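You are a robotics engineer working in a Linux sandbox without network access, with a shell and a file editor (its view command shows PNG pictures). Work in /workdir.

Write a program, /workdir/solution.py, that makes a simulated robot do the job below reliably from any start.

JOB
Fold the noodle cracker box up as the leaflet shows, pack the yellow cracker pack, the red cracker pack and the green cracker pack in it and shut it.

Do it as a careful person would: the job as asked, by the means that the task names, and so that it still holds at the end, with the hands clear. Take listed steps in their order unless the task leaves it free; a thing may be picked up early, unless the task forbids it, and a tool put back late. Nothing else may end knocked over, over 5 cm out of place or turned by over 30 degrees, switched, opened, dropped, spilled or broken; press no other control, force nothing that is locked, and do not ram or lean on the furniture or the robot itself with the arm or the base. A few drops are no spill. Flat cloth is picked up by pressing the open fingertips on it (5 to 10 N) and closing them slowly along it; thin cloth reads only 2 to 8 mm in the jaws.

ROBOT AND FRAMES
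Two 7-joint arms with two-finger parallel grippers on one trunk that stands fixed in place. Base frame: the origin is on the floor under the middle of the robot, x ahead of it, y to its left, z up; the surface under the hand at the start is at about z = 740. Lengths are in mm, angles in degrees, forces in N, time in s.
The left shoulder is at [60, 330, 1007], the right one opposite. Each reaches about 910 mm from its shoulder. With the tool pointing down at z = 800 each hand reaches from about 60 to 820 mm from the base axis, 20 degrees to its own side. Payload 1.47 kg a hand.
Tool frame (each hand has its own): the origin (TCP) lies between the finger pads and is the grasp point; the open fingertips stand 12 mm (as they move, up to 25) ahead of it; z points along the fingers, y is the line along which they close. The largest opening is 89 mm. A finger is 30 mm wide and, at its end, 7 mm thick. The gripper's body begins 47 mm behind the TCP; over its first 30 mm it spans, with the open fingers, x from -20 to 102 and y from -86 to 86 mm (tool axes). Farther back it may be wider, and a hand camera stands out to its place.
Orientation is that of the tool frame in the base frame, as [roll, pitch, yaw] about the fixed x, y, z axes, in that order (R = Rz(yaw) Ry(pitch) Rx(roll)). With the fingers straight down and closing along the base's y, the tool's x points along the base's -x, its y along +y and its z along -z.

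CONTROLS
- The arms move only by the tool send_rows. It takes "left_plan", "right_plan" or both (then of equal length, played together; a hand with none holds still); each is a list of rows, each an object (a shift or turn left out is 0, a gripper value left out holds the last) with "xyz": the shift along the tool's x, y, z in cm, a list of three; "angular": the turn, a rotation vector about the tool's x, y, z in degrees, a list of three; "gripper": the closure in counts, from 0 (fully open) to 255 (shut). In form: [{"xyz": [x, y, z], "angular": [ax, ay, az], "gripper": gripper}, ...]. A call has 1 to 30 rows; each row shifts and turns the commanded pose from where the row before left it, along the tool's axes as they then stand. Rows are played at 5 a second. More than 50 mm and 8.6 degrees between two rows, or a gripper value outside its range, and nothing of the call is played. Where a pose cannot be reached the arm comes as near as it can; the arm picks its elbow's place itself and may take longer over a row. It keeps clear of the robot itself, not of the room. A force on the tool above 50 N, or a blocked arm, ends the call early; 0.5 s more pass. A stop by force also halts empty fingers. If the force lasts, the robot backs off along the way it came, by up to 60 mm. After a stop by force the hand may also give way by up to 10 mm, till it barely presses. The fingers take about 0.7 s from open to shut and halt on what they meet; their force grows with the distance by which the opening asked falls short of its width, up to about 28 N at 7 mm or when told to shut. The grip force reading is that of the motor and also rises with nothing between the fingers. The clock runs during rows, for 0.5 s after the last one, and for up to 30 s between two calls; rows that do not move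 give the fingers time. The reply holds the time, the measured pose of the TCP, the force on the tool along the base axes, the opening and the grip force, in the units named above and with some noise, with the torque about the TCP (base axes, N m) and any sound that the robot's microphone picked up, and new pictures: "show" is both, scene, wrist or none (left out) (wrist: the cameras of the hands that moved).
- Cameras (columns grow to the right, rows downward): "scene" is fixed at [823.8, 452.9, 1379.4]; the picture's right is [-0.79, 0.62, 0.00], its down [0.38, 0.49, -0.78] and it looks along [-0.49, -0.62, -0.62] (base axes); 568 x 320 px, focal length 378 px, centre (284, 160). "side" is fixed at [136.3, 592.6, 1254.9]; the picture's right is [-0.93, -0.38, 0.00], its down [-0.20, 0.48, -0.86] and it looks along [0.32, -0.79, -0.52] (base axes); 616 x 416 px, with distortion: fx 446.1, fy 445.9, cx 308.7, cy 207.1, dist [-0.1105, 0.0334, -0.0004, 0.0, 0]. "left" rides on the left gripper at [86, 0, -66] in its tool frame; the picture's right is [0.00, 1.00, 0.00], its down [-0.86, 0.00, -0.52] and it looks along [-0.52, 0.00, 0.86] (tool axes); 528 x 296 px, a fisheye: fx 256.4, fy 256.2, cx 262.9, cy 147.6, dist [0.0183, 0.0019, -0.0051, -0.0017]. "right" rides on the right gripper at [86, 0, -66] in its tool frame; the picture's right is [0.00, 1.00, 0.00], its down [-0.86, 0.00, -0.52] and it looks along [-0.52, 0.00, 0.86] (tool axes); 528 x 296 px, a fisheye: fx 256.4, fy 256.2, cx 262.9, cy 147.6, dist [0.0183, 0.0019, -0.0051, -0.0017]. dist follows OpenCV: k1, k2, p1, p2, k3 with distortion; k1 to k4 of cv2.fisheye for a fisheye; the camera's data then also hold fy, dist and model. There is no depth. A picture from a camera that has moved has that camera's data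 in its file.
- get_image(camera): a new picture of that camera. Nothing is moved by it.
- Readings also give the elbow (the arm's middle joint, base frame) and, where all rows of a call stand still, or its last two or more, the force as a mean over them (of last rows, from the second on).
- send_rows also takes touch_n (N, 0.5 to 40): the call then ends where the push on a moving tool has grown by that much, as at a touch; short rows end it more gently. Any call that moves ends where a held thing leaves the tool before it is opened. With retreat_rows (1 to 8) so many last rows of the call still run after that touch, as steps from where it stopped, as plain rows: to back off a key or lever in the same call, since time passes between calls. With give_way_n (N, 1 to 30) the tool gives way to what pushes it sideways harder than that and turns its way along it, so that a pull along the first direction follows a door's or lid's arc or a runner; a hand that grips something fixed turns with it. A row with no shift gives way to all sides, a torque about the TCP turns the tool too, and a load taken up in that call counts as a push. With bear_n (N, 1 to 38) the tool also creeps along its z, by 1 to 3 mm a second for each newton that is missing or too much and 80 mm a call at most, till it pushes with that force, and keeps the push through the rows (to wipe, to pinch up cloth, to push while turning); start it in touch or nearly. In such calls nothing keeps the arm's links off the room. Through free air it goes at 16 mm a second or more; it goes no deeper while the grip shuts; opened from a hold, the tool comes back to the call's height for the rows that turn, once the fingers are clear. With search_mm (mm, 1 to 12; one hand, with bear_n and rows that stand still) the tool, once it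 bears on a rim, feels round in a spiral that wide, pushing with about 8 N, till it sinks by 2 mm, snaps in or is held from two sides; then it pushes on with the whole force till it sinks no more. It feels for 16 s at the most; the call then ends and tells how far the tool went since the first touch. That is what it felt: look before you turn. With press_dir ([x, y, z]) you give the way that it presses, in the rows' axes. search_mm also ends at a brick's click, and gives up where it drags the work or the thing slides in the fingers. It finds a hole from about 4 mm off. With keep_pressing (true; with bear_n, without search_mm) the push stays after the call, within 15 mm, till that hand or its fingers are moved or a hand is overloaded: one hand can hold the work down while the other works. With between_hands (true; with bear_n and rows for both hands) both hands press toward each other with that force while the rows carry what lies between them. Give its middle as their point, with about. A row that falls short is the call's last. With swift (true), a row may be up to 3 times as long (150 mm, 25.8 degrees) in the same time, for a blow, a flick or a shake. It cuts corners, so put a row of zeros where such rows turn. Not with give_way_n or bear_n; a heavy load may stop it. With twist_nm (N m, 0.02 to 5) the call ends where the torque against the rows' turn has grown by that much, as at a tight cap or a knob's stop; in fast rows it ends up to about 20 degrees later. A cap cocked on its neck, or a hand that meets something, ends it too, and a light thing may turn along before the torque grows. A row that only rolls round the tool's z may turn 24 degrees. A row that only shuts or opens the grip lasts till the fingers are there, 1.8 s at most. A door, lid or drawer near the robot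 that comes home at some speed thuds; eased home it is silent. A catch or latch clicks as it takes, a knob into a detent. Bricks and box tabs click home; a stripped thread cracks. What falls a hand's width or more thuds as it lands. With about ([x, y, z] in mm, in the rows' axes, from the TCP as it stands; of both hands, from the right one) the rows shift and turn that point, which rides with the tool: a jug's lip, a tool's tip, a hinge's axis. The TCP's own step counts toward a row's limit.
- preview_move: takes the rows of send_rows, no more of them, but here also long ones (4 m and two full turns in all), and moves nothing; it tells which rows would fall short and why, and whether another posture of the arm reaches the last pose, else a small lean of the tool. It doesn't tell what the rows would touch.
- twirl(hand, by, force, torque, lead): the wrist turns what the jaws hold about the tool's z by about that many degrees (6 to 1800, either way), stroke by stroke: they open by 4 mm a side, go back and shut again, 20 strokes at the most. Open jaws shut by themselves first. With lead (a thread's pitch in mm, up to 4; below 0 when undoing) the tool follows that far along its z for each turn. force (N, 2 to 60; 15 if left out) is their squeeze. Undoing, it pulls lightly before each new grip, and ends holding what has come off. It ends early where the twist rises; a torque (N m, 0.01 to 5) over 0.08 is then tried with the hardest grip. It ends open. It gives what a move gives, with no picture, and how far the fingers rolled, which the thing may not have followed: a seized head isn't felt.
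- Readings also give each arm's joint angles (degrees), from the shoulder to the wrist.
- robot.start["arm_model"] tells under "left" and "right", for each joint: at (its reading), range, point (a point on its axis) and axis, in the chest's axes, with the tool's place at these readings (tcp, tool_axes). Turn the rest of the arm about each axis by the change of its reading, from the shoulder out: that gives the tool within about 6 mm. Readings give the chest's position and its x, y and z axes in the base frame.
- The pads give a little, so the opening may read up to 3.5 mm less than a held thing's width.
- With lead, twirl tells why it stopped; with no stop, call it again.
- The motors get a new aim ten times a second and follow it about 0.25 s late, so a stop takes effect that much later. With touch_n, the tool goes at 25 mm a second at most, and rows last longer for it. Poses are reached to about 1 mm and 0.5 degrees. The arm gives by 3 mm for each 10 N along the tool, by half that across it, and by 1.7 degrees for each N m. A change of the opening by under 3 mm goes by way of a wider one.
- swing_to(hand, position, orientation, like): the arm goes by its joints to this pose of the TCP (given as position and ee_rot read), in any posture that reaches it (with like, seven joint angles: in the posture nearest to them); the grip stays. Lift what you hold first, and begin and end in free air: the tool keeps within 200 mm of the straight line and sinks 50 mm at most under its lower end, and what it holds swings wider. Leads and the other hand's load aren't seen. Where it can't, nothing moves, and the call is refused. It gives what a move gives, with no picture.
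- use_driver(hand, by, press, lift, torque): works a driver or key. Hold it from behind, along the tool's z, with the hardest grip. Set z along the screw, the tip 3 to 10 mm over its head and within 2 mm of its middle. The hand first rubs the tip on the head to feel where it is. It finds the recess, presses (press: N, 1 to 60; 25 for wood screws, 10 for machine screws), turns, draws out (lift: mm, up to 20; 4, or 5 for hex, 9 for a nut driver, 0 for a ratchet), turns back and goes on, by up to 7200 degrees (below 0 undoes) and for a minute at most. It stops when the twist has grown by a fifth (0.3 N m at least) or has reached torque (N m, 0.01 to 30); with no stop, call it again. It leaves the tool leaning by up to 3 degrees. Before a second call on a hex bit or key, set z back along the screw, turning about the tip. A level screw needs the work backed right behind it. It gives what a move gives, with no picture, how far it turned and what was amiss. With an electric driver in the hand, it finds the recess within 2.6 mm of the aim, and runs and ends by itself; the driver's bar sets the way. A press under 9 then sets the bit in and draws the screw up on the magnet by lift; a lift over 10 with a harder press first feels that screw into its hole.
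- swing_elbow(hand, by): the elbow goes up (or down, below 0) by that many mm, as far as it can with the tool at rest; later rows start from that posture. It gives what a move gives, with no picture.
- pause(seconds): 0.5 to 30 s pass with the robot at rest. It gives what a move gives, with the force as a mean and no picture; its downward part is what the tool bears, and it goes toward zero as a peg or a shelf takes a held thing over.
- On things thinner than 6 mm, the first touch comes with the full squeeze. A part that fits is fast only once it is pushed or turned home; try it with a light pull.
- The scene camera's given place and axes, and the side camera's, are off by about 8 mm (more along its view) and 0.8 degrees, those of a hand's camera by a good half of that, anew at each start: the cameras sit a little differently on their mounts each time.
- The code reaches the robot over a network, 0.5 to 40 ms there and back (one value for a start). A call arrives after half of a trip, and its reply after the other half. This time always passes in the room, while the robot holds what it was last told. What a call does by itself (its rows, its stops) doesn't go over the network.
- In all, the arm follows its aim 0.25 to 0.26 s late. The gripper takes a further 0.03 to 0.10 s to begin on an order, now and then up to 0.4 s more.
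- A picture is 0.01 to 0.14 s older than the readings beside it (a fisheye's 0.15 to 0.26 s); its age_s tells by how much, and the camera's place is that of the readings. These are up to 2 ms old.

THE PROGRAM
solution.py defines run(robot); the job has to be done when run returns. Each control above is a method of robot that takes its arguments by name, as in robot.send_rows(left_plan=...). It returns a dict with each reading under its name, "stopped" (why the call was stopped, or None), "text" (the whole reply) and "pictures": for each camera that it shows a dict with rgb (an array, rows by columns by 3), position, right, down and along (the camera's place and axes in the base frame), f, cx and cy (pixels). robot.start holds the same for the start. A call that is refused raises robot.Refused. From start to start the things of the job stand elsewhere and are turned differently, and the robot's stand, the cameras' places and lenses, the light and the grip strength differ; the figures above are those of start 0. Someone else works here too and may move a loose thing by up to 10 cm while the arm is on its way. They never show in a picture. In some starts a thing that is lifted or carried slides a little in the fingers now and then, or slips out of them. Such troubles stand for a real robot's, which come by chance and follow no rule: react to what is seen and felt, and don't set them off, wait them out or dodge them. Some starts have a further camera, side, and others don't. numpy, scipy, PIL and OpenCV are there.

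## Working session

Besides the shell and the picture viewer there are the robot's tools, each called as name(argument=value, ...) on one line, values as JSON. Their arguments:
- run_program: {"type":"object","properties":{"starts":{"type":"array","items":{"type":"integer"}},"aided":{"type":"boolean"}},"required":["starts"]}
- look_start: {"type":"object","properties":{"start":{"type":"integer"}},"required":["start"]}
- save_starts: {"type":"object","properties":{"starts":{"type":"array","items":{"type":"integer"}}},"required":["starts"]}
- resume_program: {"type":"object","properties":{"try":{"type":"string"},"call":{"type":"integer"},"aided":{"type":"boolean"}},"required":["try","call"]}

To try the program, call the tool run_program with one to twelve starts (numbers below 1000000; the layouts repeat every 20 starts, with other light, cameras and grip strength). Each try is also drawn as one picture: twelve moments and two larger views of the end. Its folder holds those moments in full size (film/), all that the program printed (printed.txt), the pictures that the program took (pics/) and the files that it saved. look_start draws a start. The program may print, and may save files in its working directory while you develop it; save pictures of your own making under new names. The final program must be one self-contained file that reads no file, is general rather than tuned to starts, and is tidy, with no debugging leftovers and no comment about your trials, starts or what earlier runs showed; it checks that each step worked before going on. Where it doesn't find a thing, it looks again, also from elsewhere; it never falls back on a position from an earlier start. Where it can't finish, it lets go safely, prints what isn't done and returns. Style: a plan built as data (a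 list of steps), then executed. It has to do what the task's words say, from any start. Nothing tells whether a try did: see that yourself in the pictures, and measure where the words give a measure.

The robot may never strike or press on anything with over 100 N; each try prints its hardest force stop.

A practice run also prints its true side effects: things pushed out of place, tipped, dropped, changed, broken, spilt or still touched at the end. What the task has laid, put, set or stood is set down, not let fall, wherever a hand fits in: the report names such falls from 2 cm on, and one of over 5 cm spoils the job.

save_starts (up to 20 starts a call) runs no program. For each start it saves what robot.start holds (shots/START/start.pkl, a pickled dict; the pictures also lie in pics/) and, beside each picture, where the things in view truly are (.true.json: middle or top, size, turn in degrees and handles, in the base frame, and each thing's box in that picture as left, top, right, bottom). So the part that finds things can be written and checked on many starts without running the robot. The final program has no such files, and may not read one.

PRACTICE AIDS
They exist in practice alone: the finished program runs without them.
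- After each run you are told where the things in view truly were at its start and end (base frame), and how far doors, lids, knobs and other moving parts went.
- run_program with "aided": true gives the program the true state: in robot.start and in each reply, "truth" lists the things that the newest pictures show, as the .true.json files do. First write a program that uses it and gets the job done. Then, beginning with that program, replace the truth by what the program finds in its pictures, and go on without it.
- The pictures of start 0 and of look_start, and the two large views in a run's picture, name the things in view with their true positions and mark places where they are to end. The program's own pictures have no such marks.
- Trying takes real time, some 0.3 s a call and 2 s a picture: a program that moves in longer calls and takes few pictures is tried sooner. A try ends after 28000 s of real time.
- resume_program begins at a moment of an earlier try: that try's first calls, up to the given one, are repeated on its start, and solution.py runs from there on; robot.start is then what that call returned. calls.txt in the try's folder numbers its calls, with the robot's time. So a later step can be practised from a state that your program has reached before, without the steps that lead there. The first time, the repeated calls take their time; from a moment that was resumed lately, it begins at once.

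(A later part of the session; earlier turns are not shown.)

run_program(starts=[1,18,8,13,2,16], aided=true)

```text
start 1: the program crashed; ended at 0 s after 0 calls; force stops 0; side effects: none; picture: runs/045_start1/film.png
truly, at the start (base frame, mm): noodle cracker box middle [388.0, -211.0, 741.0], turned -177.0 degrees; yellow cracker pack middle [407.0, 53.0, 750.0], turned 23.0 degrees; noodle cracker box inside top [388.0, -213.0, 743.0], turned -177.0 degrees; red cracker pack middle [385.0, 191.0, 750.0], turned -15.0 degrees; green cracker pack middle [566.0, 61.0, 750.0], turned -132.0 degrees; bamboo slat middle [405.0, 292.0, 756.0], turned 0.0 degrees; dowel cap middle [550.0, 330.0, 749.0], turned 90.0 degrees; bamboo slat middle [405.0, 346.0, 756.0], turned 0.0 degrees; dowel cap middle [605.0, 330.0, 749.0], turned 90.0 degrees; dowel cap middle [550.0, 385.0, 749.0], turned 90.0 degrees; bamboo slat middle [405.0, 400.0, 756.0], turned 0.0 degrees; dowel cap middle [605.0, 385.0, 749.0], turned 90.0 degrees; bamboo slat middle [405.0, 454.0, 756.0], turned 0.0 degrees; noodle cracker box front wall middle [382.0, -101.0, 741.0], turned to -0.0 degrees (shut 90.0, open 0.0); noodle cracker box left side middle [513.0, -205.0, 741.0], turned to 0.0 degrees (shut 90.0, open 0.0); noodle cracker box wall top middle [380.0, -73.0, 741.0], turned to -0.0 degrees (shut 90.0, open 0.0)
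truly, at the end (base frame, mm): noodle cracker box middle [388.0, -211.0, 741.0], turned -177.0 degrees; yellow cracker pack middle [407.0, 53.0, 750.0], turned 23.0 degrees; noodle cracker box inside top [388.0, -213.0, 743.0], turned -177.0 degrees; red cracker pack middle [385.0, 191.0, 750.0], turned -15.0 degrees; green cracker pack middle [566.0, 61.0, 750.0], turned -132.0 degrees; bamboo slat middle [405.0, 292.0, 756.0], turned 0.0 degrees; dowel cap middle [550.0, 330.0, 749.0], turned 90.0 degrees; bamboo slat middle [405.0, 346.0, 756.0], turned 0.0 degrees; dowel cap middle [605.0, 330.0, 749.0], turned 90.0 degrees; dowel cap middle [550.0, 385.0, 749.0], turned 90.0 degrees; bamboo slat middle [405.0, 400.0, 756.0], turned 0.0 degrees; dowel cap middle [605.0, 385.0, 749.0], turned 90.0 degrees; bamboo slat middle [405.0, 454.0, 756.0], turned 0.0 degrees; noodle cracker box front wall middle [382.0, -101.0, 741.0], turned to -0.0 degrees (shut 90.0, open 0.0); noodle cracker box left side middle [513.0, -205.0, 741.0], turned to 0.0 degrees (shut 90.0, open 0.0); noodle cracker box wall top middle [380.0, -73.0, 741.0], turned to -0.0 degrees (shut 90.0, open 0.0)
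truly, parts that move: noodle cracker box front wall turns from 90 (shut) to 0 (open) degrees: -0 at the start, -0 to -0 on the way, -0 at the end; noodle cracker box left side turns from 90 (shut) to 0 (open) degrees: 0 at the start, 0 to 0 on the way, 0 at the end; noodle cracker box wall top turns from 90 (shut) to 0 (open) degrees: -0 at the start, -0 to -0 on the way, -0 at the end
Traceback (most recent call last):
  File "solution.py", line 1564, in run
    try: _run(robot)
         ~~~~^^^^^^^
  File "solution.py", line 1447, in run
    while steps and attempt(job, *steps[0]):
                    ~~~~~~~^^^^^^^^^^^^^^^^
  File "solution.py", line 1558, in attempt
    say(f"## {k} {goal} call {_D.n} t {_D.clock:.0f} frame {job.arms.frame.origin} {job.arms.frame.heading:.1f}" + _truth(job.arms))
    ~~~^^^^^^^^^^^^^^^^^^^^^^^^^^^^^^^^^^^^^^^^^^^^^^^^^^^^^^^^^^^^^^^^^^^^^^^^^^^^^^^^^^^^^^^^^^^^^^^^^^^^^^^^^^^^^^^^^^^^^^^^^^^^^
  File "solution.py", line 1461, in say
    def say(*a): print(*a, file=_LOG, flush=True)
                 ~~~~~^^^^^^^^^^^^^^^^^^^^^^^^^^^
TypeError: print() got an unexpected keyword argument 'file'

During handling of the above exception, another exception occurred:

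Traceback (most recent call last):
  File "solution.py", line 1565, in run
    except Exception: say('!! CRASH', traceback.format_exc())
                      ~~~^^^^^^^^^^^^^^^^^^^^^^^^^^^^^^^^^^^^
  File "solution.py", line 1461, in say
    def say(*a): print(*a, file=_LOG, flush=True)
                 ~~~~~^^^^^^^^^^^^^^^^^^^^^^^^^^^
TypeError: print() got an unexpected keyword argument 'file'

During handling of the above exception, another exception occurred:

Traceback (most recent call last):
  File "solution.py", line 1568, in run
    say('## end', f'{_D.clock:.0f}', _truth(j.arms), {c: (j.arms.frame.from_base(f.origin), t) for c, (f, t) in _D.packs.items()}, 'mounts', j.mounts)
    ~~~^^^^^^^^^^^^^^^^^^^^^^^^^^^^^^^^^^^^^^^^^^^^^^^^^^^^^^^^^^^^^^^^^^^^^^^^^^^^^^^^^^^^^^^^^^^^^^^^^^^^^^^^^^^^^^^^^^^^^^^^^^^^^^^^^^^^^^^^^^^^^^^
  File "solution.py", line 1461, in say
    def say(*a): print(*a, file=_LOG, flush=True)
                 ~~~~~^^^^^^^^^^^^^^^^^^^^^^^^^^^
TypeError: print() got an unexpected keyword argument 'file'

start 18: the program crashed; ended at 0 s after 0 calls; force stops 0; side effects: none; picture: runs/045_start18/film.png
truly, at the start (base frame, mm): noodle cracker box middle [442.0, -292.0, 741.0], turned 148.0 degrees; yellow cracker pack middle [344.0, 33.0, 750.0], turned 25.0 degrees; noodle cracker box inside top [441.0, -293.0, 743.0], turned 148.0 degrees; red cracker pack middle [386.0, 220.0, 750.0], turned 4.0 degrees; green cracker pack middle [566.0, -1.0, 750.0], turned -86.0 degrees; noodle cracker box left back ear middle [490.0, -451.0, 741.0], turned to 0.0 degrees (shut 90.0, open 0.0); noodle cracker box back wall middle [383.0, -386.0, 741.0], turned to -0.0 degrees (shut 90.0, open 0.0); noodle cracker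 box left side middle [549.0, -358.0, 741.0], turned to 0.0 degrees (shut 90.0, open 0.0); noodle cracker box left lid wing middle [425.0, -539.0, 741.0], turned to 0.0 degrees (shut 90.0, open 0.0); noodle cracker box lid middle [328.0, -476.0, 741.0], turned to -0.0 degrees (shut 90.0, open 0.0); noodle cracker box left front ear middle [608.0, -262.0, 741.0], turned to -0.0 degrees (shut 90.0, open 0.0); noodle cracker box front wall middle [500.0, -197.0, 741.0], turned to -0.0 degrees (shut 90.0, open 0.0); noodle cracker box right back ear middle [277.0, -319.0, 741.0], turned to 0.0 degrees (shut 90.0, open 0.0); noodle cracker box right side middle [335.0, -226.0, 741.0], turned to 0.0 degrees (shut 90.0, open 0.0); noodle cracker box wall top middle [514.0, -174.0, 741.0], turned to -0.0 degrees (shut 90.0, open 0.0); noodle cracker box right lid wing middle [228.0, -417.0, 741.0], turned to 0.0 degrees (shut 90.0, open 0.0)
truly, at the end (base frame, mm): noodle cracker box middle [442.0, -292.0, 741.0], turned 148.0 degrees; yellow cracker pack middle [344.0, 33.0, 750.0], turned 25.0 degrees; noodle cracker box inside top [441.0, -293.0, 743.0], turned 148.0 degrees; red cracker pack middle [386.0, 220.0, 750.0], turned 4.0 degrees; green cracker pack middle [566.0, -1.0, 750.0], turned -86.0 degrees; noodle cracker box left back ear middle [490.0, -451.0, 741.0], turned to 0.0 degrees (shut 90.0, open 0.0); noodle cracker box back wall middle [383.0, -386.0, 741.0], turned to -0.0 degrees (shut 90.0, open 0.0); noodle cracker box left side middle [549.0, -358.0, 741.0], turned to 0.0 degrees (shut 90.0, open 0.0); noodle cracker box left lid wing middle [425.0, -539.0, 741.0], turned to 0.0 degrees (shut 90.0, open 0.0); noodle cracker box lid middle [328.0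, -476.0, 741.0], turned to -0.0 degrees (shut 90.0, open 0.0); noodle cracker box left front ear middle [608.0, -262.0, 741.0], turned to -0.0 degrees (shut 90.0, open 0.0); noodle cracker box front wall middle [500.0, -197.0, 741.0], turned to -0.0 degrees (shut 90.0, open 0.0); noodle cracker box right back ear middle [277.0, -319.0, 741.0], turned to 0.0 degrees (shut 90.0, open 0.0); noodle cracker box right side middle [335.0, -226.0, 741.0], turned to 0.0 degrees (shut 90.0, open 0.0); noodle cracker box wall top middle [514.0, -174.0, 741.0], turned to -0.0 degrees (shut 90.0, open 0.0); noodle cracker box right lid wing middle [228.0, -417.0, 741.0], turned to 0.0 degrees (shut 90.0, open 0.0)
truly, parts that move: noodle cracker box left back ear turns from 90 (shut) to 0 (open) degrees: 0 at the start, 0 to 0 on the way, 0 at the end; noodle cracker box back wall turns from 90 (shut) to 0 (open) degrees: -0 at the start, -0 to -0 on the way, -0 at the end; noodle cracker box left side turns from 90 (shut) to 0 (open) degrees: 0 at the start, 0 to 0 on the way, 0 at the end; noodle cracker box left lid wing turns from 90 (shut) to 0 (open) degrees: 0 at the start, 0 to 0 on the way, 0 at the end; noodle cracker box lid turns from 90 (shut) to 0 (open) degrees: -0 at the start, -0 to -0 on the way, -0 at the end; noodle cracker box left front ear turns from 90 (shut) to 0 (open) degrees: -0 at the start, -0 to -0 on the way, -0 at the end; noodle cracker box front wall turns from 90 (shut) to 0 (open) degrees: -0 at the start, -0 to -0 on the way, -0 at the end; noodle cracker box right back ear turns from 90 (shut) to 0 (open) degrees: 0 at the start, 0 to 0 on the way, 0 at the end
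Traceback (most recent call last):
  File "solution.py", line 1564, in run
    try: _run(robot)
         ~~~~^^^^^^^
  File "solution.py", line 1447, in run
    while steps and attempt(job, *steps[0]):
                    ~~~~~~~^^^^^^^^^^^^^^^^
  File "solution.py", line 1558, in attempt
    say(f"## {k} {goal} call {_D.n} t {_D.clock:.0f} frame {job.arms.frame.origin} {job.arms.frame.heading:.1f}" + _truth(job.arms))
    ~~~^^^^^^^^^^^^^^^^^^^^^^^^^^^^^^^^^^^^^^^^^^^^^^^^^^^^^^^^^^^^^^^^^^^^^^^^^^^^^^^^^^^^^^^^^^^^^^^^^^^^^^^^^^^^^^^^^^^^^^^^^^^^^
  File "solution.py", line 1461, in say
    def say(*a): print(*a, file=_LOG, flush=True)
                 ~~~~~^^^^^^^^^^^^^^^^^^^^^^^^^^^
TypeError: print() got an unexpected keyword argument 'file'

During handling of the above exception, another exception occurred:

Traceback (most recent call last):
  File "solution.py", line 1565, in run
    except Exception: say('!! CRASH', traceback.format_exc())
                      ~~~^^^^^^^^^^^^^^^^^^^^^^^^^^^^^^^^^^^^
  File "solution.py", line 1461, in say
    def say(*a): print(*a, file=_LOG, flush=True)
                 ~~~~~^^^^^^^^^^^^^^^^^^^^^^^^^^^
TypeError: print() got an unexpected keyword argument 'file'

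During handling of the above exception, another exception occurred:

Traceback (most recent call last):
  File "solution.py", line 1568, in run
    say('## end', f'{_D.clock:.0f}', _truth(j.arms), {c: (j.arms.frame.from_base(f.origin), t) for c, (f, t) in _D.packs.items()}, 'mounts', j.mounts)
    ~~~^^^^^^^^^^^^^^^^^^^^^^^^^^^^^^^^^^^^^^^^^^^^^^^^^^^^^^^^^^^^^^^^^^^^^^^^^^^^^^^^^^^^^^^^^^^^^^^^^^^^^^^^^^^^^^^^^^^^^^^^^^^^^^^^^^^^^^^^^^^^^^^
  File "solution.py", line 1461, in say
    def say(*a): print(*a, file=_LOG, flush=True)
                 ~~~~~^^^^^^^^^^^^^^^^^^^^^^^^^^^
TypeError: print() got an unexpected keyword argument 'file'

start 8: the program crashed; ended at 0 s after 0 calls; force stops 0; side effects: none; picture: runs/045_start8/film.png
truly, at the start (base frame, mm): noodle cracker box middle [500.0, -138.0, 741.0], turned -176.0 degrees; yellow cracker pack middle [308.0, 95.0, 750.0], turned -164.0 degrees; noodle cracker box inside top [500.0, -140.0, 743.0], turned -176.0 degrees; red cracker pack middle [255.0, 237.0, 750.0], turned -78.0 degrees; green cracker pack middle [452.0, 246.0, 750.0], turned -174.0 degrees; dowel cap middle [500.0, 380.0, 749.0], turned 90.0 degrees; noodle cracker box right side middle [374.0, -148.0, 741.0], turned to 0.0 degrees (shut 90.0, open 0.0); dowel cap middle [555.0, 380.0, 749.0], turned 90.0 degrees; dowel cap middle [500.0, 435.0, 749.0], turned 90.0 degrees; dowel cap middle [555.0, 435.0, 749.0], turned 90.0 degrees; noodle cracker box front wall middle [491.0, -28.0, 741.0], turned to -0.0 degrees (shut 90.0, open 0.0); noodle cracker box right front ear middle [366.0, -36.0, 741.0], turned to -0.0 degrees (shut 90.0, open 0.0); bamboo slat middle [355.0, 342.0, 756.0], turned 0.0 degrees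; noodle cracker box back wall middle [508.0, -249.0, 741.0], turned to -0.0 degrees (shut 90.0, open 0.0); noodle cracker box right back ear middle [383.0, -258.0, 741.0], turned to 0.0 degrees (shut 90.0, open 0.0); bamboo slat middle [355.0, 396.0, 756.0], turned 0.0 degrees
truly, at the end (base frame, mm): noodle cracker box middle [500.0, -138.0, 741.0], turned -176.0 degrees; yellow cracker pack middle [308.0, 95.0, 750.0], turned -164.0 degrees; noodle cracker box inside top [500.0, -140.0, 743.0], turned -176.0 degrees; red cracker pack middle [255.0, 237.0, 750.0], turned -78.0 degrees; green cracker pack middle [452.0, 246.0, 750.0], turned -174.0 degrees; dowel cap middle [500.0, 380.0, 749.0], turned 90.0 degrees; noodle cracker box right side middle [374.0, -148.0, 741.0], turned to 0.0 degrees (shut 90.0, open 0.0); dowel cap middle [555.0, 380.0, 749.0], turned 90.0 degrees; dowel cap middle [500.0, 435.0, 749.0], turned 90.0 degrees; dowel cap middle [555.0, 435.0, 749.0], turned 90.0 degrees; noodle cracker box front wall middle [491.0, -28.0, 741.0], turned to -0.0 degrees (shut 90.0, open 0.0); noodle cracker box right front ear middle [366.0, -36.0, 741.0], turned to -0.0 degrees (shut 90.0, open 0.0); bamboo slat middle [355.0, 342.0, 756.0], turned 0.0 degrees; noodle cracker box back wall middle [508.0, -249.0, 741.0], turned to -0.0 degrees (shut 90.0, open 0.0); noodle cracker box right back ear middle [383.0, -258.0, 741.0], turned to 0.0 degrees (shut 90.0, open 0.0); bamboo slat middle [355.0, 396.0, 756.0], turned 0.0 degrees
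truly, parts that move: noodle cracker box right side turns from 90 (shut) to 0 (open) degrees: 0 at the start, 0 to 0 on the way, 0 at the end; noodle cracker box front wall turns from 90 (shut) to 0 (open) degrees: -0 at the start, -0 to -0 on the way, -0 at the end; noodle cracker box right front ear turns from 90 (shut) to 0 (open) degrees: -0 at the start, -0 to -0 on the way, -0 at the end; noodle cracker box back wall turns from 90 (shut) to 0 (open) degrees: -0 at the start, -0 to -0 on the way, -0 at the end; noodle cracker box right back ear turns from 90 (shut) to 0 (open) degrees: 0 at the start, 0 to 0 on the way, 0 at the end
Traceback (most recent call last):
  File "solution.py", line 1564, in run
    try: _run(robot)
         ~~~~^^^^^^^
  File "solution.py", line 1447, in run
    while steps and attempt(job, *steps[0]):
                    ~~~~~~~^^^^^^^^^^^^^^^^
  File "solution.py", line 1558, in attempt
    say(f"## {k} {goal} call {_D.n} t {_D.clock:.0f} frame {job.arms.frame.origin} {job.arms.frame.heading:.1f}" + _truth(job.arms))
    ~~~^^^^^^^^^^^^^^^^^^^^^^^^^^^^^^^^^^^^^^^^^^^^^^^^^^^^^^^^^^^^^^^^^^^^^^^^^^^^^^^^^^^^^^^^^^^^^^^^^^^^^^^^^^^^^^^^^^^^^^^^^^^^^
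  File "solution.py", line 1461, in say
    def say(*a): print(*a, file=_LOG, flush=True)
                 ~~~~~^^^^^^^^^^^^^^^^^^^^^^^^^^^
TypeError: print() got an unexpected keyword argument 'file'

During handling of the above exception, another exception occurred:

Traceback (most recent call last):
  File "solution.py", line 1565, in run
    except Exception: say('!! CRASH', traceback.format_exc())
                      ~~~^^^^^^^^^^^^^^^^^^^^^^^^^^^^^^^^^^^^
  File "solution.py", line 1461, in say
    def say(*a): print(*a, file=_LOG, flush=True)
                 ~~~~~^^^^^^^^^^^^^^^^^^^^^^^^^^^
TypeError: print() got an unexpected keyword argument 'file'

During handling of the above exception, another exception occurred:

Traceback (most recent call last):
  File "solution.py", line 1568, in run
    say('## end', f'{_D.clock:.0f}', _truth(j.arms), {c: (j.arms.frame.from_base(f.origin), t) for c, (f, t) in _D.packs.items()}, 'mounts', j.mounts)
    ~~~^^^^^^^^^^^^^^^^^^^^^^^^^^^^^^^^^^^^^^^^^^^^^^^^^^^^^^^^^^^^^^^^^^^^^^^^^^^^^^^^^^^^^^^^^^^^^^^^^^^^^^^^^^^^^^^^^^^^^^^^^^^^^^^^^^^^^^^^^^^^^^^
  File "solution.py", line 1461, in say
    def say(*a): print(*a, file=_LOG, flush=True)
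                 ~~~~~^^^^^^^^^^^^^^^^^^^^^^^^^^^
TypeError: print() got an unexpected keyword argument 'file'

start 13: the program crashed; ended at 0 s after 0 calls; force stops 0; side effects: none; picture: runs/045_start13/film.png
truly, at the start (base frame, mm): noodle cracker box middle [404.0, -216.0, 741.0], turned -158.0 degrees; yellow cracker pack middle [351.0, 81.0, 750.0], turned 90.0 degrees; noodle cracker box inside top [404.0, -217.0, 743.0], turned -158.0 degrees; red cracker pack middle [474.0, 85.0, 750.0], turned -102.0 degrees; green cracker pack middle [282.0, 88.0, 750.0], turned -91.0 degrees; noodle cracker box back wall middle [446.0, -318.0, 741.0], turned to -0.0 degrees (shut 90.0, open 0.0); noodle cracker box front wall middle [362.0, -113.0, 741.0], turned to -0.0 degrees (shut 90.0, open 0.0); noodle cracker box left side middle [520.0, -168.0, 741.0], turned to 0.0 degrees (shut 90.0, open 0.0); noodle cracker box right side middle [288.0, -264.0, 741.0], turned to 0.0 degrees (shut 90.0, open 0.0); noodle cracker box wall top middle [351.0, -88.0, 741.0], turned to -0.0 degrees (shut 90.0, open 0.0); noodle cracker box left back ear middle [562.0, -270.0, 741.0], turned to 0.0 degrees (shut 90.0, open 0.0); noodle cracker box left front ear middle [477.0, -64.0, 741.0], turned to -0.0 degrees (shut 90.0, open 0.0); noodle cracker box inner wall middle [341.0, -63.0, 741.0], turned to -0.0 degrees (shut 90.0, open 0.0); noodle cracker box right back ear middle [330.0, -366.0, 741.0], turned to 0.0 degrees (shut 90.0, open 0.0); noodle cracker box right front ear middle [245.0, -160.0, 741.0], turned to -0.0 degrees (shut 90.0, open 0.0); bamboo slat middle [405.0, 192.0, 756.0], turned 0.0 degrees
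truly, at the end (base frame, mm): noodle cracker box middle [404.0, -216.0, 741.0], turned -158.0 degrees; yellow cracker pack middle [351.0, 81.0, 750.0], turned 90.0 degrees; noodle cracker box inside top [404.0, -217.0, 743.0], turned -158.0 degrees; red cracker pack middle [474.0, 85.0, 750.0], turned -102.0 degrees; green cracker pack middle [282.0, 88.0, 750.0], turned -91.0 degrees; noodle cracker box back wall middle [446.0, -318.0, 741.0], turned to -0.0 degrees (shut 90.0, open 0.0); noodle cracker box front wall middle [362.0, -113.0, 741.0], turned to -0.0 degrees (shut 90.0, open 0.0); noodle cracker box left side middle [520.0, -168.0, 741.0], turned to 0.0 degrees (shut 90.0, open 0.0); noodle cracker box right side middle [288.0, -264.0, 741.0], turned to 0.0 degrees (shut 90.0, open 0.0); noodle cracker box wall top middle [351.0, -88.0, 741.0], turned to -0.0 degrees (shut 90.0, open 0.0); noodle cracker box left back ear middle [562.0, -270.0, 741.0], turned to 0.0 degrees (shut 90.0, open 0.0); noodle cracker box left front ear middle [477.0, -64.0, 741.0], turned to -0.0 degrees (shut 90.0, open 0.0); noodle cracker box inner wall middle [341.0, -63.0, 741.0], turned to -0.0 degrees (shut 90.0, open 0.0); noodle cracker box right back ear middle [330.0, -366.0, 741.0], turned to 0.0 degrees (shut 90.0, open 0.0); noodle cracker box right front ear middle [245.0, -160.0, 741.0], turned to -0.0 degrees (shut 90.0, open 0.0); bamboo slat middle [405.0, 192.0, 756.0], turned 0.0 degrees
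truly, parts that move: noodle cracker box back wall turns from 90 (shut) to 0 (open) degrees: -0 at the start, -0 to -0 on the way, -0 at the end; noodle cracker box front wall turns from 90 (shut) to 0 (open) degrees: -0 at the start, -0 to -0 on the way, -0 at the end; noodle cracker box left side turns from 90 (shut) to 0 (open) degrees: 0 at the start, 0 to 0 on the way, 0 at the end; noodle cracker box right side turns from 90 (shut) to 0 (open) degrees: 0 at the start, 0 to 0 on the way, 0 at the end; noodle cracker box wall top turns from 90 (shut) to 0 (open) degrees: -0 at the start, -0 to -0 on the way, -0 at the end; noodle cracker box left back ear turns from 90 (shut) to 0 (open) degrees: 0 at the start, 0 to 0 on the way, 0 at the end; noodle cracker box left front ear turns from 90 (shut) to 0 (open) degrees: -0 at the start, -0 to -0 on the way, -0 at the end; noodle cracker box inner wall turns from 90 (shut) to 0 (open) degrees: -0 at the start, -0 to -0 on the way, -0 at the end
Traceback (most recent call last):
  File "solution.py", line 1564, in run
    try: _run(robot)
         ~~~~^^^^^^^
  File "solution.py", line 1447, in run
    while steps and attempt(job, *steps[0]):
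                    ~~~~~~~^^^^^^^^^^^^^^^^
  File "solution.py", line 1558, in attempt
    say(f"## {k} {goal} call {_D.n} t {_D.clock:.0f} frame {job.arms.frame.origin} {job.arms.frame.heading:.1f}" + _truth(job.arms))
    ~~~^^^^^^^^^^^^^^^^^^^^^^^^^^^^^^^^^^^^^^^^^^^^^^^^^^^^^^^^^^^^^^^^^^^^^^^^^^^^^^^^^^^^^^^^^^^^^^^^^^^^^^^^^^^^^^^^^^^^^^^^^^^^^
  File "solution.py", line 1461, in say
    def say(*a): print(*a, file=_LOG, flush=True)
                 ~~~~~^^^^^^^^^^^^^^^^^^^^^^^^^^^
TypeError: print() got an unexpected keyword argument 'file'

During handling of the above exception, another exception occurred:

Traceback (most recent call last):
  File "solution.py", line 1565, in run
    except Exception: say('!! CRASH', traceback.format_exc())
                      ~~~^^^^^^^^^^^^^^^^^^^^^^^^^^^^^^^^^^^^
  File "solution.py", line 1461, in say
    def say(*a): print(*a, file=_LOG, flush=True)
                 ~~~~~^^^^^^^^^^^^^^^^^^^^^^^^^^^
TypeError: print() got an unexpected keyword argument 'file'

During handling of the above exception, another exception occurred:

Traceback (most recent call last):
  File "solution.py", line 1568, in run
    say('## end', f'{_D.clock:.0f}', _truth(j.arms), {c: (j.arms.frame.from_base(f.origin), t) for c, (f, t) in _D.packs.items()}, 'mounts', j.mounts)
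    ~~~^^^^^^^^^^^^^^^^^^^^^^^^^^^^^^^^^^^^^^^^^^^^^^^^^^^^^^^^^^^^^^^^^^^^^^^^^^^^^^^^^^^^^^^^^^^^^^^^^^^^^^^^^^^^^^^^^^^^^^^^^^^^^^^^^^^^^^^^^^^^^^^
  File "solution.py", line 1461, in say
    def say(*a): print(*a, file=_LOG, flush=True)
                 ~~~~~^^^^^^^^^^^^^^^^^^^^^^^^^^^
TypeError: print() got an unexpected keyword argument 'file'

start 2: the program crashed; ended at 0 s after 0 calls; force stops 0; side effects: none; picture: runs/045_start2/film.png
truly, at the start (base frame, mm): noodle cracker box middle [431.0, -72.0, 741.0], turned -174.0 degrees; yellow cracker pack middle [332.0, 180.0, 750.0], turned -6.0 degrees; noodle cracker box inside top [431.0, -73.0, 743.0], turned -174.0 degrees; red cracker pack middle [356.0, 298.0, 750.0], turned -158.0 degrees; green cracker pack middle [537.0, 257.0, 750.0], turned 62.0 degrees; noodle cracker box back wall middle [443.0, -182.0, 741.0], turned to -0.0 degrees (shut 90.0, open 0.0); noodle cracker box left side middle [556.0, -58.0, 741.0], turned to 0.0 degrees (shut 90.0, open 0.0); noodle cracker box left back ear middle [567.0, -168.0, 741.0], turned to 0.0 degrees (shut 90.0, open 0.0); noodle cracker box right side middle [306.0, -85.0, 741.0], turned to 0.0 degrees (shut 90.0, open 0.0); noodle cracker box right back ear middle [318.0, -195.0, 741.0], turned to 0.0 degrees (shut 90.0, open 0.0); noodle cracker box front wall middle [419.0, 38.0, 741.0], turned to -0.0 degrees (shut 90.0, open 0.0); bamboo slat middle [405.0, 392.0, 756.0], turned 0.0 degrees; noodle cracker box lid middle [454.0, -287.0, 741.0], turned to 0.0 degrees (shut 90.0, open 0.0); bamboo slat middle [405.0, 446.0, 756.0], turned 0.0 degrees; noodle cracker box wall top middle [416.0, 66.0, 741.0], turned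 to -0.0 degrees (shut 90.0, open 0.0); box leaflet middle [712.0, -77.0, 873.0], turned -93.0 degrees
truly, at the end (base frame, mm): noodle cracker box middle [431.0, -72.0, 741.0], turned -174.0 degrees; yellow cracker pack middle [332.0, 180.0, 750.0], turned -6.0 degrees; noodle cracker box inside top [431.0, -73.0, 743.0], turned -174.0 degrees; red cracker pack middle [356.0, 298.0, 750.0], turned -158.0 degrees; green cracker pack middle [537.0, 257.0, 750.0], turned 62.0 degrees; noodle cracker box back wall middle [443.0, -182.0, 741.0], turned to -0.0 degrees (shut 90.0, open 0.0); noodle cracker box left side middle [556.0, -58.0, 741.0], turned to 0.0 degrees (shut 90.0, open 0.0); noodle cracker box left back ear middle [567.0, -168.0, 741.0], turned to 0.0 degrees (shut 90.0, open 0.0); noodle cracker box right side middle [306.0, -85.0, 741.0], turned to 0.0 degrees (shut 90.0, open 0.0); noodle cracker box right back ear middle [318.0, -195.0, 741.0], turned to 0.0 degrees (shut 90.0, open 0.0); noodle cracker box front wall middle [419.0, 38.0, 741.0], turned to -0.0 degrees (shut 90.0, open 0.0); bamboo slat middle [405.0, 392.0, 756.0], turned 0.0 degrees; noodle cracker box lid middle [454.0, -287.0, 741.0], turned to 0.0 degrees (shut 90.0, open 0.0); bamboo slat middle [405.0, 446.0, 756.0], turned 0.0 degrees; noodle cracker box wall top middle [416.0, 66.0, 741.0], turned to -0.0 degrees (shut 90.0, open 0.0); box leaflet middle [712.0, -77.0, 873.0], turned -93.0 degrees
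truly, parts that move: noodle cracker box back wall turns from 90 (shut) to 0 (open) degrees: -0 at the start, -0 to -0 on the way, -0 at the end; noodle cracker box left side turns from 90 (shut) to 0 (open) degrees: 0 at the start, 0 to 0 on the way, 0 at the end; noodle cracker box left back ear turns from 90 (shut) to 0 (open) degrees: 0 at the start, 0 to 0 on the way, 0 at the end; noodle cracker box right side turns from 90 (shut) to 0 (open) degrees: 0 at the start, 0 to 0 on the way, 0 at the end; noodle cracker box right back ear turns from 90 (shut) to 0 (open) degrees: 0 at the start, 0 to 0 on the way, 0 at the end; noodle cracker box front wall turns from 90 (shut) to 0 (open) degrees: -0 at the start, -0 to -0 on the way, -0 at the end; noodle cracker box lid turns from 90 (shut) to 0 (open) degrees: 0 at the start, 0 to 0 on the way, 0 at the end; noodle cracker box wall top turns from 90 (shut) to 0 (open) degrees: -0 at the start, -0 to -0 on the way, -0 at the end
Traceback (most recent call last):
  File "solution.py", line 1564, in run
    try: _run(robot)
         ~~~~^^^^^^^
  File "solution.py", line 1447, in run
    while steps and attempt(job, *steps[0]):
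                    ~~~~~~~^^^^^^^^^^^^^^^^
  File "solution.py", line 1558, in attempt
    say(f"## {k} {goal} call {_D.n} t {_D.clock:.0f} frame {job.arms.frame.origin} {job.arms.frame.heading:.1f}" + _truth(job.arms))
    ~~~^^^^^^^^^^^^^^^^^^^^^^^^^^^^^^^^^^^^^^^^^^^^^^^^^^^^^^^^^^^^^^^^^^^^^^^^^^^^^^^^^^^^^^^^^^^^^^^^^^^^^^^^^^^^^^^^^^^^^^^^^^^^^
  File "solution.py", line 1461, in say
    def say(*a): print(*a, file=_LOG, flush=True)
                 ~~~~~^^^^^^^^^^^^^^^^^^^^^^^^^^^
TypeError: print() got an unexpected keyword argument 'file'

During handling of the above exception, another exception occurred:

Traceback (most recent call last):
  File "solution.py", line 1565, in run
    except Exception: say('!! CRASH', traceback.format_exc())
                      ~~~^^^^^^^^^^^^^^^^^^^^^^^^^^^^^^^^^^^^
  File "solution.py", line 1461, in say
    def say(*a): print(*a, file=_LOG, flush=True)
                 ~~~~~^^^^^^^^^^^^^^^^^^^^^^^^^^^
TypeError: print() got an unexpected keyword argument 'file'

During handling of the above exception, another exception occurred:

Traceback (most recent call last):
  File "solution.py", line 1568, in run
    say('## end', f'{_D.clock:.0f}', _truth(j.arms), {c: (j.arms.frame.from_base(f.origin), t) for c, (f, t) in _D.packs.items()}, 'mounts', j.mounts)
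    ~~~^^^^^^^^^^^^^^^^^^^^^^^^^^^^^^^^^^^^^^^^^^^^^^^^^^^^^^^^^^^^^^^^^^^^^^^^^^^^^^^^^^^^^^^^^^^^^^^^^^^^^^^^^^^^^^^^^^^^^^^^^^^^^^^^^^^^^^^^^^^^^^^
  File "solution.py", line 1461, in say
    def say(*a): print(*a, file=_LOG, flush=True)
                 ~~~~~^^^^^^^^^^^^^^^^^^^^^^^^^^^
TypeError: print() got an unexpected keyword argument 'file'

start 16: the program crashed; ended at 0 s after 0 calls; force stops 0; side effects: none; picture: runs/045_start16/film.png
truly, at the start (base frame, mm): noodle cracker box middle [454.0, -158.0, 741.0], turned -159.0 degrees; yellow cracker pack middle [389.0, 67.0, 750.0], turned -162.0 degrees; noodle cracker box inside top [455.0, -160.0, 743.0], turned -159.0 degrees; red cracker pack middle [371.0, 185.0, 750.0], turned 14.0 degrees; green cracker pack middle [663.0, 72.0, 750.0], turned -121.0 degrees; box leaflet middle [764.0, -267.0, 873.0], turned -81.0 degrees; noodle cracker box lid middle [531.0, -361.0, 741.0], turned to 0.0 degrees (shut 90.0, open 0.0); noodle cracker box left lid wing middle [640.0, -323.0, 741.0], turned to 0.0 degrees (shut 90.0, open 0.0); noodle cracker box back wall middle [493.0, -262.0, 741.0], turned to -0.0 degrees (shut 90.0, open 0.0); noodle cracker box left back ear middle [611.0, -218.0, 741.0], turned to 0.0 degrees (shut 90.0, open 0.0); noodle cracker box lid flap middle [566.0, -456.0, 741.0], turned to 0.0 degrees (shut 90.0, open 0.0); noodle cracker box right lid wing middle [423.0, -405.0, 741.0], turned to 0.0 degrees (shut 90.0, open 0.0); noodle cracker box right back ear middle [376.0, -306.0, 741.0], turned to 0.0 degrees (shut 90.0, open 0.0); noodle cracker box left side middle [572.0, -114.0, 741.0], turned to 0.0 degrees (shut 90.0, open 0.0); bamboo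 slat middle [405.0, 292.0, 756.0], turned 0.0 degrees; bamboo slat middle [405.0, 346.0, 756.0], turned 0.0 degrees
truly, at the end (base frame, mm): noodle cracker box middle [454.0, -158.0, 741.0], turned -159.0 degrees; yellow cracker pack middle [389.0, 67.0, 750.0], turned -162.0 degrees; noodle cracker box inside top [455.0, -160.0, 743.0], turned -159.0 degrees; red cracker pack middle [371.0, 185.0, 750.0], turned 14.0 degrees; green cracker pack middle [663.0, 72.0, 750.0], turned -121.0 degrees; box leaflet middle [764.0, -267.0, 873.0], turned -81.0 degrees; noodle cracker box lid middle [531.0, -361.0, 741.0], turned to 0.0 degrees (shut 90.0, open 0.0); noodle cracker box left lid wing middle [640.0, -323.0, 741.0], turned to 0.0 degrees (shut 90.0, open 0.0); noodle cracker box back wall middle [493.0, -262.0, 741.0], turned to -0.0 degrees (shut 90.0, open 0.0); noodle cracker box left back ear middle [611.0, -218.0, 741.0], turned to 0.0 degrees (shut 90.0, open 0.0); noodle cracker box lid flap middle [566.0, -456.0, 741.0], turned to 0.0 degrees (shut 90.0, open 0.0); noodle cracker box right lid wing middle [423.0, -405.0, 741.0], turned to 0.0 degrees (shut 90.0, open 0.0); noodle cracker box right back ear middle [376.0, -306.0, 741.0], turned to 0.0 degrees (shut 90.0, open 0.0); noodle cracker box left side middle [572.0, -114.0, 741.0], turned to 0.0 degrees (shut 90.0, open 0.0); bamboo slat middle [405.0, 292.0, 756.0], turned 0.0 degrees; bamboo slat middle [405.0, 346.0, 756.0], turned 0.0 degrees
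truly, parts that move: noodle cracker box lid turns from 90 (shut) to 0 (open) degrees: 0 at the start, 0 to 0 on the way, 0 at the end; noodle cracker box left lid wing turns from 90 (shut) to 0 (open) degrees: 0 at the start, 0 to 0 on the way, 0 at the end; noodle cracker box back wall turns from 90 (shut) to 0 (open) degrees: -0 at the start, -0 to -0 on the way, -0 at the end; noodle cracker box left back ear turns from 90 (shut) to 0 (open) degrees: 0 at the start, 0 to 0 on the way, 0 at the end; noodle cracker box lid flap turns from 90 (shut) to 0 (open) degrees: 0 at the start, 0 to 0 on the way, 0 at the end; noodle cracker box right lid wing turns from 90 (shut) to 0 (open) degrees: 0 at the start, 0 to 0 on the way, 0 at the end; noodle cracker box right back ear turns from 90 (shut) to 0 (open) degrees: 0 at the start, 0 to 0 on the way, 0 at the end; noodle cracker box left side turns from 90 (shut) to 0 (open) degrees: 0 at the start, 0 to 0 on the way, 0 at the end
Traceback (most recent call last):
  File "solution.py", line 1564, in run
    try: _run(robot)
         ~~~~^^^^^^^
  File "solution.py", line 1447, in run
    while steps and attempt(job, *steps[0]):
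                    ~~~~~~~^^^^^^^^^^^^^^^^
  File "solution.py", line 1558, in attempt
    say(f"## {k} {goal} call {_D.n} t {_D.clock:.0f} frame {job.arms.frame.origin} {job.arms.frame.heading:.1f}" + _truth(job.arms))
    ~~~^^^^^^^^^^^^^^^^^^^^^^^^^^^^^^^^^^^^^^^^^^^^^^^^^^^^^^^^^^^^^^^^^^^^^^^^^^^^^^^^^^^^^^^^^^^^^^^^^^^^^^^^^^^^^^^^^^^^^^^^^^^^^
  File "solution.py", line 1461, in say
    def say(*a): print(*a, file=_LOG, flush=True)
                 ~~~~~^^^^^^^^^^^^^^^^^^^^^^^^^^^
TypeError: print() got an unexpected keyword argument 'file'

During handling of the above exception, another exception occurred:

Traceback (most recent call last):
  File "solution.py", line 1565, in run
    except Exception: say('!! CRASH', traceback.format_exc())
                      ~~~^^^^^^^^^^^^^^^^^^^^^^^^^^^^^^^^^^^^
  File "solution.py", line 1461, in say
    def say(*a): print(*a, file=_LOG, flush=True)
                 ~~~~~^^^^^^^^^^^^^^^^^^^^^^^^^^^
TypeError: print() got an unexpected keyword argument 'file'

During handling of the above exception, another exception occurred:

Traceback (most recent call last):
  File "solution.py", line 1568, in run
    say('## end', f'{_D.clock:.0f}', _truth(j.arms), {c: (j.arms.frame.from_base(f.origin), t) for c, (f, t) in _D.packs.items()}, 'mounts', j.mounts)
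    ~~~^^^^^^^^^^^^^^^^^^^^^^^^^^^^^^^^^^^^^^^^^^^^^^^^^^^^^^^^^^^^^^^^^^^^^^^^^^^^^^^^^^^^^^^^^^^^^^^^^^^^^^^^^^^^^^^^^^^^^^^^^^^^^^^^^^^^^^^^^^^^^^^
  File "solution.py", line 1461, in say
    def say(*a): print(*a, file=_LOG, flush=True)
                 ~~~~~^^^^^^^^^^^^^^^^^^^^^^^^^^^
TypeError: print() got an unexpected keyword argument 'file'
```

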